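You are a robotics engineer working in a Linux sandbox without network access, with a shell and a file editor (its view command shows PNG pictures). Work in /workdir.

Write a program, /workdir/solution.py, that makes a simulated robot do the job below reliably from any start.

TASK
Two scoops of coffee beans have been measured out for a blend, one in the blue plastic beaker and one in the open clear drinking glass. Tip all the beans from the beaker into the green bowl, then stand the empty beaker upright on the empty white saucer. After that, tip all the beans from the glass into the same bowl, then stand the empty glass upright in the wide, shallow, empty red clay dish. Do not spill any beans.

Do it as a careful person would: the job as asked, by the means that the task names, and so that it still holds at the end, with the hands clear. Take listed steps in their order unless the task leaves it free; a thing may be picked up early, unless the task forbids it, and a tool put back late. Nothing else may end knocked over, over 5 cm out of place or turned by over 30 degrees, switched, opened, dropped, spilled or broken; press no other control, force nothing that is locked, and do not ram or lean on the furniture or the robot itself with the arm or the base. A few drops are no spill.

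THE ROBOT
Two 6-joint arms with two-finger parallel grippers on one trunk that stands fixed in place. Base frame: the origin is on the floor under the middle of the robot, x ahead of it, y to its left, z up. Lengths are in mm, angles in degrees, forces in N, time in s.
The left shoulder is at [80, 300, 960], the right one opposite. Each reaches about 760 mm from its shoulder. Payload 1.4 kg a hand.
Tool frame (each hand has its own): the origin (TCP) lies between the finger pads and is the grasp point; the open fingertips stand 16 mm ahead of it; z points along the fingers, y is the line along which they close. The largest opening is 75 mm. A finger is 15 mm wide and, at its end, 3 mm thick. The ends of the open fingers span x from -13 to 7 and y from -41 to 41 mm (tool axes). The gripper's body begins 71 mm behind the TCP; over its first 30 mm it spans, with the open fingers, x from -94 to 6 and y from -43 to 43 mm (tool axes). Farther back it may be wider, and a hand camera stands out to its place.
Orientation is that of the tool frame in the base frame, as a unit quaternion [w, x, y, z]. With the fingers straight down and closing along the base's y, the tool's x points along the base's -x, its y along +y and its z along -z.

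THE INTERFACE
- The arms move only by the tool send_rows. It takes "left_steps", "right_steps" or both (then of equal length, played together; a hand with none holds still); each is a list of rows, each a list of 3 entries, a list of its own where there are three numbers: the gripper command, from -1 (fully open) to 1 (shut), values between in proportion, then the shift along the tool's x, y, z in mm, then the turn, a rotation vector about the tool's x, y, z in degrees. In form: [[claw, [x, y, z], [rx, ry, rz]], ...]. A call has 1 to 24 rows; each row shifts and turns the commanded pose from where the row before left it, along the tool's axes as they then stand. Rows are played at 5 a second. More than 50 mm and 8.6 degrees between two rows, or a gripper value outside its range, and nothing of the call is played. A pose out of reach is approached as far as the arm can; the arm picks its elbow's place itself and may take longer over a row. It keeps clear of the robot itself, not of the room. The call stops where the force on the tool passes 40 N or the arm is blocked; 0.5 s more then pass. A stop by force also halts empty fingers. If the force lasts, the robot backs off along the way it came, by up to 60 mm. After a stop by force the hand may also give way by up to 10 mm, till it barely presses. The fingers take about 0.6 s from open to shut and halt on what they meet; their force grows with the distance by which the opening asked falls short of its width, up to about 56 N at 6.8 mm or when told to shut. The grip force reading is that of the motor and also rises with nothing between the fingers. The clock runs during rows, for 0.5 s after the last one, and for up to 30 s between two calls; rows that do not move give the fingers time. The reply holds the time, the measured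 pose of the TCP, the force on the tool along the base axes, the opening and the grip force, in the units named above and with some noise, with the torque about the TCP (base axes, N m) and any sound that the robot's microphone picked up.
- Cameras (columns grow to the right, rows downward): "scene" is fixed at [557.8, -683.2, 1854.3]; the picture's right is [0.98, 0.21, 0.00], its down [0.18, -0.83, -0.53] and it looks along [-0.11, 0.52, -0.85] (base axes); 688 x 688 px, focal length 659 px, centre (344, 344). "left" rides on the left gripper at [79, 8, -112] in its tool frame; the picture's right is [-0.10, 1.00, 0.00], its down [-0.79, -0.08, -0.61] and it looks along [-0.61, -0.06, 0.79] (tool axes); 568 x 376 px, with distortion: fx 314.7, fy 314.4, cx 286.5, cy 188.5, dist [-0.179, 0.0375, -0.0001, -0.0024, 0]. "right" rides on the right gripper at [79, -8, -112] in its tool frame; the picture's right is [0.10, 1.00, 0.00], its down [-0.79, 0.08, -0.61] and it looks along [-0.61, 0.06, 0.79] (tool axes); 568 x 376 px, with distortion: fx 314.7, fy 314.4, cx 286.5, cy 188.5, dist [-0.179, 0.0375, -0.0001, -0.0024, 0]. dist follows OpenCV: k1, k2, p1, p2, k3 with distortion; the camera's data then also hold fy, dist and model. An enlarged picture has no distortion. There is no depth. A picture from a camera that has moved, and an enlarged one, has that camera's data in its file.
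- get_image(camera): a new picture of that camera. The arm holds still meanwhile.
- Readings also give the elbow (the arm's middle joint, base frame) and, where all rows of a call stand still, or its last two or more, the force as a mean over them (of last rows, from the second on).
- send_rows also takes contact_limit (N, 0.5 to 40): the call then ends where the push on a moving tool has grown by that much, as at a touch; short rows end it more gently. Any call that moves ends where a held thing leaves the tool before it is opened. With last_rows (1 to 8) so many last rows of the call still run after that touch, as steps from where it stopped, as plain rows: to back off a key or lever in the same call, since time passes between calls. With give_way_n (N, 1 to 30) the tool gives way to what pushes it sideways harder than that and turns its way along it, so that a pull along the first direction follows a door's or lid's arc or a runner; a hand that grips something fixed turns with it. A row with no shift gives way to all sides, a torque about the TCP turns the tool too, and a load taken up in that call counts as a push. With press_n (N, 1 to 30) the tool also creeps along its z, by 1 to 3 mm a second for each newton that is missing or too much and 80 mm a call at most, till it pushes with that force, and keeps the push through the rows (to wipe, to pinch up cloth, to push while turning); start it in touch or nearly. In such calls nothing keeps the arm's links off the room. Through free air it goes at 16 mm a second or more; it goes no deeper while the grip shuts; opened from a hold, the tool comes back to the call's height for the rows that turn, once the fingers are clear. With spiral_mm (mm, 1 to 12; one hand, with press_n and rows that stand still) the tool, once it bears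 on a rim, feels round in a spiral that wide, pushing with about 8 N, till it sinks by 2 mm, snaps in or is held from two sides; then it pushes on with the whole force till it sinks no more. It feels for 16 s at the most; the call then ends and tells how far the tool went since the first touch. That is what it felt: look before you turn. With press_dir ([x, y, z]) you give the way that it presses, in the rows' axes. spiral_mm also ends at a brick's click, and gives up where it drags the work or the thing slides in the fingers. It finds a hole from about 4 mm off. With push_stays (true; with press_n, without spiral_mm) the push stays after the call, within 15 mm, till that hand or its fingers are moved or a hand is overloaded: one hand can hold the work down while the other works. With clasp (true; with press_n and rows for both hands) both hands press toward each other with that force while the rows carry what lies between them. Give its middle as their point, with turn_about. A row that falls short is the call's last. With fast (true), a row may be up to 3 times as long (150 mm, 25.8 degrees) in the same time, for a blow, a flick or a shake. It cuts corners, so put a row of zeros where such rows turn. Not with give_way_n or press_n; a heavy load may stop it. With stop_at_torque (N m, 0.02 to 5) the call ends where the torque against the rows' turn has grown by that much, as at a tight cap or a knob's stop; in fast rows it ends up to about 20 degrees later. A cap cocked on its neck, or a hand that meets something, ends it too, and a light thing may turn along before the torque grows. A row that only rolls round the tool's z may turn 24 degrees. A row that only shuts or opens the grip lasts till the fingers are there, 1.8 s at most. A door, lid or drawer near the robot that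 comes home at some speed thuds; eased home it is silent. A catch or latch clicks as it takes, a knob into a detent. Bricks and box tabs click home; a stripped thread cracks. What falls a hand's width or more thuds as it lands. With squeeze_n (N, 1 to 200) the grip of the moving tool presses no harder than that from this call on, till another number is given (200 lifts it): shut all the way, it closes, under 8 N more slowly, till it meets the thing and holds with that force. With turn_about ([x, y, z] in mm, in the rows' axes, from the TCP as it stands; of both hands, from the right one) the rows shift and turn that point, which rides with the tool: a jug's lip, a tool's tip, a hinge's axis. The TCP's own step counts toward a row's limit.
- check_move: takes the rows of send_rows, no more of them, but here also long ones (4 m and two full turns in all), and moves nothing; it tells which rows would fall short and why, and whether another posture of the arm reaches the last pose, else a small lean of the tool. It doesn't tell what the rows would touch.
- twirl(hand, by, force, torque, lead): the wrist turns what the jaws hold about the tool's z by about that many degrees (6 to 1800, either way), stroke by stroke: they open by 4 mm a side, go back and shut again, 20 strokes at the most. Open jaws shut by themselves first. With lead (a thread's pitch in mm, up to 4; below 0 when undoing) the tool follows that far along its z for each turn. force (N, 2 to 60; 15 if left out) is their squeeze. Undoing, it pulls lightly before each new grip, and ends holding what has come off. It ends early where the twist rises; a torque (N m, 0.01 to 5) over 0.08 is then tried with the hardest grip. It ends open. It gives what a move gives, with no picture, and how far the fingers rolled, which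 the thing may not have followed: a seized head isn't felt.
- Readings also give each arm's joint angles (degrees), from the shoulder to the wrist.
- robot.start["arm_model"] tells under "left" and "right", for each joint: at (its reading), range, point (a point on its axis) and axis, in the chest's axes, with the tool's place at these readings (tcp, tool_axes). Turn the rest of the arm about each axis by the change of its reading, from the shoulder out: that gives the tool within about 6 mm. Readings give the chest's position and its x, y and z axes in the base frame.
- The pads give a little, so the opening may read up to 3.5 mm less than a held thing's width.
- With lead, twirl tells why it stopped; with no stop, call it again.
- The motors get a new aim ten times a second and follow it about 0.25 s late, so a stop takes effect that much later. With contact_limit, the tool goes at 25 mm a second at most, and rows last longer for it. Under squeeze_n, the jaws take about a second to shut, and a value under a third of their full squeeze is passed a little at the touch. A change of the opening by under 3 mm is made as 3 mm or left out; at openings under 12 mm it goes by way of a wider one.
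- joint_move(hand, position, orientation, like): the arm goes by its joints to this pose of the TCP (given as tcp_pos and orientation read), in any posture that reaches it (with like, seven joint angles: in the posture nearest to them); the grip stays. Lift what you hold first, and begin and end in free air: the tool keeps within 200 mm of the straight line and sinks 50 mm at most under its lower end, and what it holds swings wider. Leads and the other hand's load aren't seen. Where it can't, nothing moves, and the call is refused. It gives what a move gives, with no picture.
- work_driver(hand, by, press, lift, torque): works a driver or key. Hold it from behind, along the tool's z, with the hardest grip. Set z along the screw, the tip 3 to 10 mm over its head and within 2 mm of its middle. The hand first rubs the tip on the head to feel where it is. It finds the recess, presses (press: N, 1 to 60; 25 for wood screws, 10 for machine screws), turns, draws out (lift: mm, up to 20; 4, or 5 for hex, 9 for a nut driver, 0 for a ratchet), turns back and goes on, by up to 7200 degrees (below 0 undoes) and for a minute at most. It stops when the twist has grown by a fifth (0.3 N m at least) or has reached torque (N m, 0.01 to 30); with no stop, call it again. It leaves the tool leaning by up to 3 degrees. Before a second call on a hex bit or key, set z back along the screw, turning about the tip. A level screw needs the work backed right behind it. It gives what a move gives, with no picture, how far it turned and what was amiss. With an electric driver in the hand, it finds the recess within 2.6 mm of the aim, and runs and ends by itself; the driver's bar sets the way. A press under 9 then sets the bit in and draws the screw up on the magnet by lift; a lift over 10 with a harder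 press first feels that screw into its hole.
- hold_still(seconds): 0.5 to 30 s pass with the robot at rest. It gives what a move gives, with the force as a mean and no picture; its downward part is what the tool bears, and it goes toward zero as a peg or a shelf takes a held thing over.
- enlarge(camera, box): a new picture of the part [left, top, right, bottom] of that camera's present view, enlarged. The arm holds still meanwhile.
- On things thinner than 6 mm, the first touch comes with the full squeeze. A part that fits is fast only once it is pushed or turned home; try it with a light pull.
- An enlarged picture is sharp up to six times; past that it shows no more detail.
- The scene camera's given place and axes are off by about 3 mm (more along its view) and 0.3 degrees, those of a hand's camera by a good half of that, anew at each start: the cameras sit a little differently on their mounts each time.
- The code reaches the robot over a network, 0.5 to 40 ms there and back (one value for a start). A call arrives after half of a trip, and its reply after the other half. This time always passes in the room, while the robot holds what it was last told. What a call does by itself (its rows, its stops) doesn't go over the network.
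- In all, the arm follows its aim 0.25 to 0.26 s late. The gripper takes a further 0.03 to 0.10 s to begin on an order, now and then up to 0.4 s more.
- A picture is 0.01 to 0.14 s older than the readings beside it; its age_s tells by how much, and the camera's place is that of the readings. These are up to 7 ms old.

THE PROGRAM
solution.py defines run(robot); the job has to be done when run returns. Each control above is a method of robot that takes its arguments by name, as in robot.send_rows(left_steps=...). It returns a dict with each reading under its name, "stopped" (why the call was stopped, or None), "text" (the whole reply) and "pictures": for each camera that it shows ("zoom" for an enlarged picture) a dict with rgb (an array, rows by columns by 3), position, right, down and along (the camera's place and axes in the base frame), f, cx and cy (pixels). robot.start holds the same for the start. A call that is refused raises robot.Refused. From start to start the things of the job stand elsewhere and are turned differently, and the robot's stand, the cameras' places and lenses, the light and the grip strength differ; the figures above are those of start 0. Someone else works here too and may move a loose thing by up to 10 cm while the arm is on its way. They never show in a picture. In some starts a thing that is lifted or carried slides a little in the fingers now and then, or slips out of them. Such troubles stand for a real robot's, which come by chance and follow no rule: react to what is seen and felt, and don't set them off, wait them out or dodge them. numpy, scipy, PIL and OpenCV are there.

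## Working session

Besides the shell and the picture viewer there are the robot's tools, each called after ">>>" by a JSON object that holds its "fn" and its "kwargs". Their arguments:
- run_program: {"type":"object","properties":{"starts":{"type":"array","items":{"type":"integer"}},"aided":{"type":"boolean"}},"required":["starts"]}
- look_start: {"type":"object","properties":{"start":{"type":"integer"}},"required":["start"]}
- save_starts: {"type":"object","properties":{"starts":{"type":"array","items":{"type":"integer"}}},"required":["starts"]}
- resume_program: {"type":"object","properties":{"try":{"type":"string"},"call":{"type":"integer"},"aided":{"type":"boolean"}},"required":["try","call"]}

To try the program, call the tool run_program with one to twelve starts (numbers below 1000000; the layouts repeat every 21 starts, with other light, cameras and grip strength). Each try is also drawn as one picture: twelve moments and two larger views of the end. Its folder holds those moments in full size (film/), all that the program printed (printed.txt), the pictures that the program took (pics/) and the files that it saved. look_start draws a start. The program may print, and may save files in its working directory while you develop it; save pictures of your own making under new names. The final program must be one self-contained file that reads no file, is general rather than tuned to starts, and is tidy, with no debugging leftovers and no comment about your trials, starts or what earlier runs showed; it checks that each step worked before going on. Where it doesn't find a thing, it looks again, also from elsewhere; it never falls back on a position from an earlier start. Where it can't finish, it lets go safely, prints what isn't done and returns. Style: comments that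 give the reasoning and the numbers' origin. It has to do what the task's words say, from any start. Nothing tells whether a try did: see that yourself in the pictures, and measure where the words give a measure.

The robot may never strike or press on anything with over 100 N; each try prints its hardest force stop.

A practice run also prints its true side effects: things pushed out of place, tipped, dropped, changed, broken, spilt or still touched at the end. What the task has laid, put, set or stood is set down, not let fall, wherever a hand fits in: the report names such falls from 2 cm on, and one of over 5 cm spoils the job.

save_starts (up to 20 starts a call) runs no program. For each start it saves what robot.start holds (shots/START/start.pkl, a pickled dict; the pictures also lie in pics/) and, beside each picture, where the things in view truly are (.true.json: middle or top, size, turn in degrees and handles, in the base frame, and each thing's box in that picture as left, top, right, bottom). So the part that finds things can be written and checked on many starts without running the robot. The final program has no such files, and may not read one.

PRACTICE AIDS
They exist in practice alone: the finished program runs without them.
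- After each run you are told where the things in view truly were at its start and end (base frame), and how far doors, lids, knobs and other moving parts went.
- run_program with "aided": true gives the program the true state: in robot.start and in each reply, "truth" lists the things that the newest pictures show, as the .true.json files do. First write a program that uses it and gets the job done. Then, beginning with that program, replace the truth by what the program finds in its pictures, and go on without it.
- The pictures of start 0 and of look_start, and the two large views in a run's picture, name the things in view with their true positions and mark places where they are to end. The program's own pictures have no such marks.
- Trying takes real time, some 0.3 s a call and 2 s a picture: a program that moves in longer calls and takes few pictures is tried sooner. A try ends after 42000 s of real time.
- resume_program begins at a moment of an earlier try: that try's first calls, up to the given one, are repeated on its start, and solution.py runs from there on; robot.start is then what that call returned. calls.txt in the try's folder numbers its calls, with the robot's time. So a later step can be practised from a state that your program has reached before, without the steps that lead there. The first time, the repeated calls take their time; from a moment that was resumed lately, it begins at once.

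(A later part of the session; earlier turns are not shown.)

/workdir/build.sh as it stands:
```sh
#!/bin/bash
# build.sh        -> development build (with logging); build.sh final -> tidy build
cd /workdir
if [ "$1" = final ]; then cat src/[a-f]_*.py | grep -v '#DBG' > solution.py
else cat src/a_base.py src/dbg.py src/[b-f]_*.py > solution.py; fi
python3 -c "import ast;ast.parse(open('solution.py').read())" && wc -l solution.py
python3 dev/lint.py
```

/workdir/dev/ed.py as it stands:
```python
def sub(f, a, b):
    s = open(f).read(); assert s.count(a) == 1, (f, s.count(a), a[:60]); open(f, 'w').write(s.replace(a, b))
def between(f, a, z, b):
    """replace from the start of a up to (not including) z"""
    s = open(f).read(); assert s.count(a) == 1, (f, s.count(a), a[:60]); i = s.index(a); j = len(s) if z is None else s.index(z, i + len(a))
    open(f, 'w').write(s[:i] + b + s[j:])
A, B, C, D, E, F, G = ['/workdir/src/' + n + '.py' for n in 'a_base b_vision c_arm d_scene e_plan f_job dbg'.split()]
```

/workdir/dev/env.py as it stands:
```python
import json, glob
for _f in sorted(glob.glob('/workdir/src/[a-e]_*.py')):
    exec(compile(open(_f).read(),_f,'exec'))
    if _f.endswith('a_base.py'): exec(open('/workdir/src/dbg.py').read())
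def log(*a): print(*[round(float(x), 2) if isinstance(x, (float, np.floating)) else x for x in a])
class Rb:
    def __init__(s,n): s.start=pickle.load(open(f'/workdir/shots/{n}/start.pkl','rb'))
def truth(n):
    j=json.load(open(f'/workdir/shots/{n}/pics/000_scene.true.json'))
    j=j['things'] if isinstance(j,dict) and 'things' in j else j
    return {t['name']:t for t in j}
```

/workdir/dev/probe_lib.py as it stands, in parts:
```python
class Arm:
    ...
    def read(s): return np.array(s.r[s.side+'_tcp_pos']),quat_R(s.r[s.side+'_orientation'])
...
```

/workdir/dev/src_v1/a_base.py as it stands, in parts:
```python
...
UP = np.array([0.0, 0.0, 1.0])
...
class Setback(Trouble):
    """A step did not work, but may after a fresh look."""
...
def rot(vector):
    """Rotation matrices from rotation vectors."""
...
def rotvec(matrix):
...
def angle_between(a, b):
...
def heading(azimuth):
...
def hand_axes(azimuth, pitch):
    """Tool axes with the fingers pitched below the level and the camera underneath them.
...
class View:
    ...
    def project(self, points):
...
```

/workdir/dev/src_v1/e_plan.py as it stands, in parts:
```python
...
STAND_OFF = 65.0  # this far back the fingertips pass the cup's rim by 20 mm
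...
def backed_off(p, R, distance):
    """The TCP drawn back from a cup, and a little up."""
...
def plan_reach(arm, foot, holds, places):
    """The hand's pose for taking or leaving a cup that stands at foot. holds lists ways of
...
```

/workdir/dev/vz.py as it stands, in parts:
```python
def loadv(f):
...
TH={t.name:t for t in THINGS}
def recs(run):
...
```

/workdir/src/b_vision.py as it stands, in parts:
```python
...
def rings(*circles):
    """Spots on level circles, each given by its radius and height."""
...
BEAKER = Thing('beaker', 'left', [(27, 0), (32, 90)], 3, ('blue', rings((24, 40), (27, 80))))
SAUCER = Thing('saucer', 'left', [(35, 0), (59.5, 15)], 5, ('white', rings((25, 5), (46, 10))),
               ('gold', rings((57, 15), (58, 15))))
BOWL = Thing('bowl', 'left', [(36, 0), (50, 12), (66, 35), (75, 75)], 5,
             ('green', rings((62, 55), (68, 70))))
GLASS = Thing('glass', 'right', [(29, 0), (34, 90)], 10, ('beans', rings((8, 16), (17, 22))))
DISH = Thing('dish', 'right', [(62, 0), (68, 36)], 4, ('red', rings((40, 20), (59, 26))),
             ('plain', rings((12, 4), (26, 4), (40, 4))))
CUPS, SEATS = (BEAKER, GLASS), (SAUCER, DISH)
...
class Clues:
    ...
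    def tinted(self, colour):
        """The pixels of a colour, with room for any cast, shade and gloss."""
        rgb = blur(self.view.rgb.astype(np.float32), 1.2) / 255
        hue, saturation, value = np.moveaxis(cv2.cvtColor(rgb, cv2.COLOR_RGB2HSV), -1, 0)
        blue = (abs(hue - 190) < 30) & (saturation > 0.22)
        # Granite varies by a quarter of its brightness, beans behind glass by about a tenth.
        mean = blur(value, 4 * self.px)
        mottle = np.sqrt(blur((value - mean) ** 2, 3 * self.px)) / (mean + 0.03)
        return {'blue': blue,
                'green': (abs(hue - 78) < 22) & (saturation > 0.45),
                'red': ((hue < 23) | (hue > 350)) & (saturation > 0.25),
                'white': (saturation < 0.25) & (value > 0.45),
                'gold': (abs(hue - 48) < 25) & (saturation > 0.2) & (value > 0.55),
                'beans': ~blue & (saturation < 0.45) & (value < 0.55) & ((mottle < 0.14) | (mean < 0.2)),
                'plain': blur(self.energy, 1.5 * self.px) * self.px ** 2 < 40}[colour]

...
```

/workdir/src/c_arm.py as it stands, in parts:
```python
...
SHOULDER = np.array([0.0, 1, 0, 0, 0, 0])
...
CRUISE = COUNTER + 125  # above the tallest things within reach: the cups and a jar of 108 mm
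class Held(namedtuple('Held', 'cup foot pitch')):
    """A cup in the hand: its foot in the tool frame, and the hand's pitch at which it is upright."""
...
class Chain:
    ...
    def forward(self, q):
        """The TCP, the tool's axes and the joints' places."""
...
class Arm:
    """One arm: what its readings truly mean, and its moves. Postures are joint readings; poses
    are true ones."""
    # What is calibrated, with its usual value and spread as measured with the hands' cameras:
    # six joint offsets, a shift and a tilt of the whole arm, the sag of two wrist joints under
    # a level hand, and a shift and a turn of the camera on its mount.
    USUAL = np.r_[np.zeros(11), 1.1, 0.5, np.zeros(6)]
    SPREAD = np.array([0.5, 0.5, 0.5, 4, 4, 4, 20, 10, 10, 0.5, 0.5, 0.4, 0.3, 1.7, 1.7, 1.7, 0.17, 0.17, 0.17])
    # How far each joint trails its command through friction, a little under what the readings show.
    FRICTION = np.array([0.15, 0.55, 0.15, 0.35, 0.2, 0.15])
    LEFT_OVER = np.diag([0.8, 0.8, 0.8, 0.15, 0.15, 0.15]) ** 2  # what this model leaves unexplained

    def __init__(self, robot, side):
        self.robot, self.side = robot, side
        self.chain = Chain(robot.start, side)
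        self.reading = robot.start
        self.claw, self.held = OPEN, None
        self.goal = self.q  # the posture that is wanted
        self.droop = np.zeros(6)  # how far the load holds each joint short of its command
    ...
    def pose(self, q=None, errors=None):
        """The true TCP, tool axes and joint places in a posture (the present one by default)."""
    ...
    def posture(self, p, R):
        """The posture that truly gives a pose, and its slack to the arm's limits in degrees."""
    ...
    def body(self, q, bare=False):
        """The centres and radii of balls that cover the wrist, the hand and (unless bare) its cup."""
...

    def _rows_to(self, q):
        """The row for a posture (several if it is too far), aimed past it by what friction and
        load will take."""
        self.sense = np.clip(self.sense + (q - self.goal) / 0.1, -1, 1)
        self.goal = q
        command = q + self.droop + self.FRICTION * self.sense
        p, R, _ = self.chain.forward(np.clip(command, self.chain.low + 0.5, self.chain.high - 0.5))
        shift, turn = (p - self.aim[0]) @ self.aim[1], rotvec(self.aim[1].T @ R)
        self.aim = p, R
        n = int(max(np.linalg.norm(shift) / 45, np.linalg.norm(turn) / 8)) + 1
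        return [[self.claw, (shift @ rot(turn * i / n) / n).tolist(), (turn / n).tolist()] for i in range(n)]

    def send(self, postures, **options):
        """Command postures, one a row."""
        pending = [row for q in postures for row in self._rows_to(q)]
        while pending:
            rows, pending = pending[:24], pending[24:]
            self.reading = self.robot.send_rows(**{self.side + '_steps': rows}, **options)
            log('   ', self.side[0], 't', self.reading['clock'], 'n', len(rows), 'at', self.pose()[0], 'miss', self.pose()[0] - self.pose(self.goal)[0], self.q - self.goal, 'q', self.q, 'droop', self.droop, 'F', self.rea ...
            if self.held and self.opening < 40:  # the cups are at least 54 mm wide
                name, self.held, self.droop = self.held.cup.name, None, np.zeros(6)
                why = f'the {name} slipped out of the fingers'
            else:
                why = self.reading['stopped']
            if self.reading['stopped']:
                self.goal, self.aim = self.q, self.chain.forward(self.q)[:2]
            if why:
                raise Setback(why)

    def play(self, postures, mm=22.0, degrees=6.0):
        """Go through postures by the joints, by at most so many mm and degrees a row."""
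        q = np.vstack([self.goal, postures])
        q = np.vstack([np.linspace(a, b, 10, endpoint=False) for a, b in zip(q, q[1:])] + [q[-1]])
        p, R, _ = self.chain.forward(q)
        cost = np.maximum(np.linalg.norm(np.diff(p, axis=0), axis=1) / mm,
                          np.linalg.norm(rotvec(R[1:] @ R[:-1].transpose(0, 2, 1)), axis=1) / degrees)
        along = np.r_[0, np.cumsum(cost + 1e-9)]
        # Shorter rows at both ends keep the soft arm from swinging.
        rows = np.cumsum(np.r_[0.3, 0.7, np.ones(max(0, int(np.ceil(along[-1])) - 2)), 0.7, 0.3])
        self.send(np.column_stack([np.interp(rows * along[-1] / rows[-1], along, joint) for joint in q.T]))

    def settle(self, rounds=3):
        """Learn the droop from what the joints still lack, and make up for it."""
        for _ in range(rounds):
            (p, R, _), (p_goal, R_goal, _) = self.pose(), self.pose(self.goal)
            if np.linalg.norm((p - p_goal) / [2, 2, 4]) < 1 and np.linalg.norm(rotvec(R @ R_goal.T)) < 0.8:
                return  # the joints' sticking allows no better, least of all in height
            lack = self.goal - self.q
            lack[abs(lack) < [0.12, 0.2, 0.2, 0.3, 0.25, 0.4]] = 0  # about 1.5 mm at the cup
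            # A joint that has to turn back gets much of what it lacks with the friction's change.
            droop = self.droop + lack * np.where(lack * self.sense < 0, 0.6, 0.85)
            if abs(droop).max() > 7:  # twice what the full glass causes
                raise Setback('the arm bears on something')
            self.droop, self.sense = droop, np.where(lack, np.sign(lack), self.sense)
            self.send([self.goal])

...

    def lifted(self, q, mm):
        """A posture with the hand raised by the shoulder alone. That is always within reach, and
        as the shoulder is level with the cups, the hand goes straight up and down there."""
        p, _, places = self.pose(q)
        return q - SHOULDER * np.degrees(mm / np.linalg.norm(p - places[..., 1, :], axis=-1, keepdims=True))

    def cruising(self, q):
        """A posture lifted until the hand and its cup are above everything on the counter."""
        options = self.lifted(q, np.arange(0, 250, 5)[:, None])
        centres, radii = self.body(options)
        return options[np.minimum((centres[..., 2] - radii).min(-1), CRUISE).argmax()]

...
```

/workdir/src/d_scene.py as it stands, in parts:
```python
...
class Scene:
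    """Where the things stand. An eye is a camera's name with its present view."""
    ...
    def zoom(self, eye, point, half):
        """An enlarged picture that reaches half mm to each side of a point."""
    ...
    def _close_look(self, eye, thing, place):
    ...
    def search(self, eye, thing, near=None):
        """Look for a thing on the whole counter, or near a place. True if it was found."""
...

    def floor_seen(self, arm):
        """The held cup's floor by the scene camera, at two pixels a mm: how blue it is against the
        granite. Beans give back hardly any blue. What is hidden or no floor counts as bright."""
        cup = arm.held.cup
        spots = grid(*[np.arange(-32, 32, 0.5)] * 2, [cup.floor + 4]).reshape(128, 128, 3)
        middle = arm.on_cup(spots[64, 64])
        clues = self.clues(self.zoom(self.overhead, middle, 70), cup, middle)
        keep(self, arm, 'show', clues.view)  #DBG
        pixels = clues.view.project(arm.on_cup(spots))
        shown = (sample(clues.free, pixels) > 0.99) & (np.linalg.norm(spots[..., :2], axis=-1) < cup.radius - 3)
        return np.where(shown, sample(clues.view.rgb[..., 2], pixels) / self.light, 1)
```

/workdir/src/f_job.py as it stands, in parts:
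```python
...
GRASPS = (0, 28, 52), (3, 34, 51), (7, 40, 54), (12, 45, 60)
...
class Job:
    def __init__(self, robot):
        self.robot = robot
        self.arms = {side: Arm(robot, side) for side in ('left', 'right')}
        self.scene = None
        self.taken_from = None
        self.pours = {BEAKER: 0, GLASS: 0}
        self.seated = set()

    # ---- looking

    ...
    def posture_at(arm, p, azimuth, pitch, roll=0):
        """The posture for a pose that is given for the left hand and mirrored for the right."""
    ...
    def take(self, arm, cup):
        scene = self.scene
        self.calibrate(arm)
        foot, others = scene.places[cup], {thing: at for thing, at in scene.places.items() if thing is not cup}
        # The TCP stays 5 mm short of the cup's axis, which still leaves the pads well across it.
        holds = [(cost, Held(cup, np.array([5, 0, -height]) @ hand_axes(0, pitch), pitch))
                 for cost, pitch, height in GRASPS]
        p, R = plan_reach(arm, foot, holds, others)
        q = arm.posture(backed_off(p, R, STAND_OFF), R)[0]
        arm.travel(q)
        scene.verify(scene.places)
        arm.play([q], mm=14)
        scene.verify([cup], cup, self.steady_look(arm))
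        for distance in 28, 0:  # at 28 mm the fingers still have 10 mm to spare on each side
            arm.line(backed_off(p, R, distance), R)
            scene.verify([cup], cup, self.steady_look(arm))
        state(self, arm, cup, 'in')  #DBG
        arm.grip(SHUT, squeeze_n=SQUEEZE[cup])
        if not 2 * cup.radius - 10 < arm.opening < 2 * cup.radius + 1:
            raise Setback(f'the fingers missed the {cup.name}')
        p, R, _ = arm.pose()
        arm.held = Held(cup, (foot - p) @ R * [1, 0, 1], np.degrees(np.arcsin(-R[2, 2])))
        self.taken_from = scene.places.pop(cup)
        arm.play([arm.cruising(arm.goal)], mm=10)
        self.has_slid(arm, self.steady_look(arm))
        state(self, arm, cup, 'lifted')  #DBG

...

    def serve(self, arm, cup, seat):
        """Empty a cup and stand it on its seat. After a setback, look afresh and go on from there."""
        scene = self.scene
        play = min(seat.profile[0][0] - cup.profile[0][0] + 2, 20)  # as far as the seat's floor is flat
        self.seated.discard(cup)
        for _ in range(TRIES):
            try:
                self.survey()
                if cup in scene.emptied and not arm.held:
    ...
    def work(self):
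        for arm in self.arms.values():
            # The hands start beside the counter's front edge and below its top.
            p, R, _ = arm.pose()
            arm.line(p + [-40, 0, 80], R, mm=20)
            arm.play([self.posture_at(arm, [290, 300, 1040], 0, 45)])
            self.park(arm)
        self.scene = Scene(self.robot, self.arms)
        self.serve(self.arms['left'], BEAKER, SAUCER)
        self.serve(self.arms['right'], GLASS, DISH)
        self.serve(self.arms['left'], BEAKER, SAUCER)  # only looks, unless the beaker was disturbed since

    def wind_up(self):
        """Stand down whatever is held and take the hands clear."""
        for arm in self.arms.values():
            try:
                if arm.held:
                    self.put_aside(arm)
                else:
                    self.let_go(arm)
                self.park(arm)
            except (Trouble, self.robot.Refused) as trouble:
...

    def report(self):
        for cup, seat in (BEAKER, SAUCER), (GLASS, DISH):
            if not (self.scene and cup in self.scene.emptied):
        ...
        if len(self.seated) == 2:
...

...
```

```bash
cd /workdir && grep -h ' op [0-9.]* .*[a-z]' runs/01[0-5]_*/log.txt | sed -e 's/.* op [0-9.]* //' | sed -e 's/[0-9.]\+/N/g' | sort | uniq -c | sort -rn | head -8 | cut -c1-400; grep -e ' t 57.5' -e ' t 53.2' runs/015_start108/log.txt | sed -e 's/.* op //'; python3 - <<'E'
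exec(open('/workdir/dev/env.py').read())
a=Arm(Rb(0),'left');print(a.chain.low,a.chain.high)
import re
Q=[]
for f in glob.glob('/workdir/runs/01[0-4]_*/log.txt'):
    for l in open(f):
        m=re.search(r' n (\d+) at .* miss \[(.*?)\] \[(.*?)\] q \[(.*?)\] droop \[(.*?)\]',l)
        if m: Q.append([int(m[1])]+[float(x) for k in (2,3,4,5) for x in m[k].split()])
Q=np.array(Q);print('q',Q[:,10:16].min(0),Q[:,10:16].max(0));Q=Q[Q[:,0]<24];print('miss',Q[:,1:10].min(0),Q[:,1:10].max(0));print('droop',Q[:,16:].min(0),Q[:,16:].max(0))
E
```

```text
      1  ['left hand out of reach, approached as far as the arm can: row N (row N: joint N at its end (N is at the shoulder); short by N mm and N degrees)']
75.0  
75.0  ['left hand out of reach, approached as far as the arm can: row 19 (row 19: joint 2 at its end (1 is at the shoulder); short by 13.0 mm and 4.0 degrees)']
[-148.  -88.    2.  -88.    2. -118.] [173. 118. 175.  88. 178. 118.]
q [ -66.1  -67.8   29.7  -41.1    7.2 -116. ] [ 68.4  65.7 150.8  81.5 170.  116.7]
miss [ -6.1  -8.3 -25.6  -1.9  -1.5  -2.7  -3.3  -3.4  -2. ] [ 8.5  7.  14.7  1.6  1.5  2.8  3.3  3.3  1.9]
droop [-0.3 -1.7 -3.1 -3.2 -2.  -1.5] [0.3 0.8 1.8 1.5 2.4 1. ]
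```

```bash
cd /workdir && python3 - <<'E'
exec(open('/workdir/dev/ed.py').read())
s=open(C).read();dbg=[l for l in s.split('\n') if "log('   ', self.side[0]" in l][0]
between(C,"    def _rows_to","    def play",'''    def _command(self, q):
        """The pose to ask for so as to get a posture: past it by what friction and load will take."""
        command = q + self.droop + self.FRICTION * self.sense
        return self.chain.forward(np.clip(command, self.chain.low + 0.5, self.chain.high - 0.5))[:2]

    def _row_to(self, q):
        """The row for a posture. What is too much for one row is left to the next."""
        self.sense = np.clip(self.sense + (q - self.goal) / 0.1, -1, 1)
        self.goal = q
        (p0, R0), (p, R) = self.aim, self._command(q)
        step = np.array([(p - p0) @ R0, rotvec(R0.T @ R)])
        shift, turn = step / max(1, *np.linalg.norm(step, axis=1) / [48, 8.4])
        self.aim = p0 + R0 @ shift, R0 @ rot(turn)
        return [self.claw, shift.tolist(), turn.tolist()]

    def send(self, postures, **options):
        """Command postures, one a row, and check after each call that the arm and its cup came along."""
        for first in range(0, len(postures), 24):
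            rows = [self._row_to(q) for q in postures[first:first + 24]]
            self.reading = self.robot.send_rows(**{self.side + '_steps': rows}, **options)
'''+dbg+'''
            why = self.reading['stopped']
            if not why and abs(self.q - self.goal).max() > 9:  # friction and load account for 3.5
                why = 'the arm has not followed'
            if why or 'out of reach' in self.reading['text']:
                self.aim = self._command(self.q)  # the next rows count from where the arm has got to
            if why:
                self.goal = self.q
            if self.held and self.opening < 40:  # the cups are at least 54 mm wide
                why = f'the {self.held.cup.name} slipped out of the fingers'
                self.held, self.droop = None, np.zeros(6)
            if why:
                raise Setback(why)

''')
between(C,"    def lifted","    def cruising",'''    def lifted(self, q, mm):
        """A posture with the hand raised. Far out, the shoulder does that alone: this is always
        within reach, and as the shoulder is level with the cups, the hand goes straight up there."""
        p, R, places = self.pose(q)
        reach = np.linalg.norm(p - places[..., 1, :], axis=-1, keepdims=True)
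        swung = q - SHOULDER * np.degrees(mm / reach)
        straight = self.posture(p + mm * UP, R)[0]
        return swung + np.interp(reach, [400, 520], [1, 0]) * (straight - swung)

''')
sub(C,"if abs(droop).max() > 7:  # twice what the full glass causes","if abs(droop).max() > 7:  # twice what the full glass causes")
E
./build.sh; cat > dev/t43.py <<'E'
# travel paths over a grid of cup places: joint limits and cup tilt
exec(open('dev/env.py').read());log=lambda *a:None
exec(open('src/f_job.py').read())
for side,sg in(('left',1),('right',-1)):
  a=Arm(Rb(0),side);park=Job.posture_at(a,[60,300,1045]+225*heading(55),55,42)
  if side=='left':print(park,a.cruising(park))
  for y in (-100,0,100,200,300,400,500):
    row=[]
    for x in (400,430,470,520,580,640,700,740,780):
        holds=[(c,Held(GLASS,np.array([5,0,-h])@hand_axes(0,p),p)) for c,p,h in GRASPS]
        try: p,R=plan_reach(a,np.array([x,sg*y,900.]),holds,{})
        except Trouble: row.append('  --   ');continue
        q=a.posture(backed_off(p,R,STAND_OFF),R)[0];a.held=None
        Q=np.array([a.cruising(k) for k in np.linspace(park,q,10)]+[a.cruising(a.posture(backed_off(p,R,2*STAND_OFF),R)[0])])
        sl=np.minimum(Q-a.chain.low,a.chain.high-Q).min();c,r=a.body(Q);low=(c[...,2]-r).min()
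        a.held=holds[0][1];tilt=angle_between(a.pose(a.cruising(a.posture(p,R)[0]))[1][:,2],R[:,2]);a.held=None
        row.append(f'{sl:3.0f}/{tilt:2.0f}'+('!' if low<CRUISE-1 else ' '))
    print(side,y,*row)
E
python3 dev/t43.py
```

```text
1255 solution.py
unknown attrs set() | unused ['time', 'REC'] []
[-55.  -43.3 127.1  47.4  90.   -0. ] [-55.  -43.3 127.1  47.4  90.   -0. ]
left -100  41/14   41/18   41/16   41/15   41/14   41/12    --      --      --   
left 0  41/ 4   41/ 7   41/12   41/17   41/15   41/14    --      --      --   
left 100  41/ 0   41/ 0   41/ 4   41/11   41/17   41/14   41/13    --      --   
left 200  32/ 0   38/ 0   41/ 0   41/ 6   41/15   41/16   41/14   41/12    --   
left 300  28/ 0   35/ 0   41/ 0   41/ 5   41/14   41/16   41/14   41/13    --   
left 400  32/ 0   38/ 0   41/ 0   41/ 6   41/15   41/16   41/14   41/12    --   
left 500  41/ 0   41/ 0   41/ 4   41/11   41/17   41/15   41/13    --      --   
right -100  41/14   41/17   41/16   41/15   41/14   41/12    --      --      --   
right 0  41/ 4   41/ 7   41/12   41/17   41/15   41/14    --      --      --   
right 100  41/ 0   41/ 0   41/ 4   41/11   41/17   41/15   41/13    --      --   
right 200  32/ 0   38/ 0   41/ 0   41/ 6   41/15   41/16   41/14   41/12    --   
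right 300  28/ 0   35/ 0   41/ 0   41/ 5   41/14   41/16   41/14   41/13    --   
right 400  32/ 0   38/ 0   41/ 0   41/ 6   41/15   41/16   41/14   41/12    --   
right 500  41/ 0   41/ 0   41/ 4   41/11   41/17   41/14   41/13    --      --   
```

```bash
cd /workdir && python3 - <<'E'
exec(open('/workdir/dev/ed.py').read())
sub(C,"abs(self.q - self.goal).max() > 9:  # friction and load account for 3.5","abs(self.q - self.goal).max() > self.MOST_LAG:")
sub(C,"if abs(droop).max() > 7:  # twice what the full glass causes","if abs(droop).max() > self.MOST_LAG:")
sub(C,"    LEFT_OVER = ","    MOST_LAG = 7  # of a joint behind its command: twice what the full glass causes\n    LEFT_OVER = ")
sub(D,"    def floor_seen(",'''    def heap_seen(self):
        """The area in square mm that beans cover within the bowl's rim, as the scene camera sees it."""
        place = self.places[BOWL]
        clues = self._close_look(self.overhead, BOWL, place)
        rim = clues.view.project(place + rings((BOWL.radius - 4, BOWL.height))).astype(np.int32)
        within = cv2.fillConvexPoly(np.zeros_like(clues.free), rim, 1) * clues.free
        return (within * clues.tinted('brown')).sum() / clues.px ** 2

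    def floor_seen(''')
sub(B,"                'beans': ~blue","                'brown': ((hue < 45) | (hue > 270)) & (value < 0.5),\n                'beans': ~blue")
sub(F,"        self.seated = set()\n","        self.seated = set()\n        self.arrived = set()  # the cups whose beans have shown in the bowl\n")
between(F,"        self.serve(self.arms['left'], BEAKER, SAUCER)\n        self.serve(self.arms['right']","    def wind_up",'''        heap = 0
        for cup, seat in zip(CUPS, SEATS):
            self.serve(cup, seat)
            before, heap = heap, self.scene.heap_seen()
            log('HEAP', heap)  #DBG
            if heap > before + 100:  # two beans' worth, as the bowl's wall can hide most of the heap
                self.arrived.add(cup)
        self.serve(BEAKER, SAUCER)  # only looks, unless the beaker was disturbed since

''')
sub(F,"def serve(self, arm, cup, seat):","def serve(self, cup, seat):")
sub(F,"        scene = self.scene\n        play = ","        scene, arm = self.scene, self.arms[cup.side]\n        play = ")
between(F,"        for cup, seat in (BEAKER, SAUCER), (GLASS, DISH):","\n\ndef run",'''        for cup, seat in zip(CUPS, SEATS):
            if not (self.scene and cup in self.scene.emptied):
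                print(f'Not done: the {cup.name} has not been emptied into the bowl.')
            elif cup not in self.arrived:
                print(f'Not sure: the beans from the {cup.name} have not been seen in the bowl.')
            if cup not in self.seated:
                print(f'Not done: the {cup.name} has not been seen standing on the {seat.name}.')
        if self.seated == self.arrived == set(CUPS):
            print('Done: the beans are in the bowl, and both cups stand in their places.')
''')
E
./build.sh; cat > dev/t44.py <<'E'
exec(open('dev/env.py').read());exec(open('dev/vz.py').read())
for run in sys.argv[1:]:
    r=[r for r in recs(run) if r['tag']=='end bowl']
    if not r: continue
    r=r[0];S=Scene.__new__(Scene);S.arms={};S.places={TH[k]:v for k,v in r['places'].items()};S.overhead=None;S.zoom=lambda *a:r['view'];b=S.heap_seen()
    Z=[loadv(f) for f in sorted(glob.glob(f'runs/{run}/pics/*zoom.png'))[:4]];S.zoom=lambda e,p,h:min(Z,key=lambda v:abs(v.project(p)-v.size/2).max())
    print(run[9:],round(S.heap_seen()),round(b),end='; ')
E
python3 dev/t44.py $(cd runs; ls -d 011_* 012_*)
```

```text
1273 solution.py
unknown attrs set() | unused ['time', 'REC'] []
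38 0 4126; 42 0 3265; 43 0 3694; 45 0 1210; 49 0 3912; 50 0 2869; 52 0 3141; 58 0 2388; 100 0 4751; 101 0 3717; 102 0 3062; 103 0 4337; 104 0 2810; 105 0 2547; 106 0 2052; 107 0 2459; 108 0 3442; 109 0 3460; 110 0 2603; 111 0 2922; 
```

```bash
cd /workdir && ./build.sh && grep -c inject solution.py; ls runs | tail -2
```

```text
1273 solution.py
unknown attrs set() | unused ['time', 'REC'] []
0
015_start108
015_start110
```

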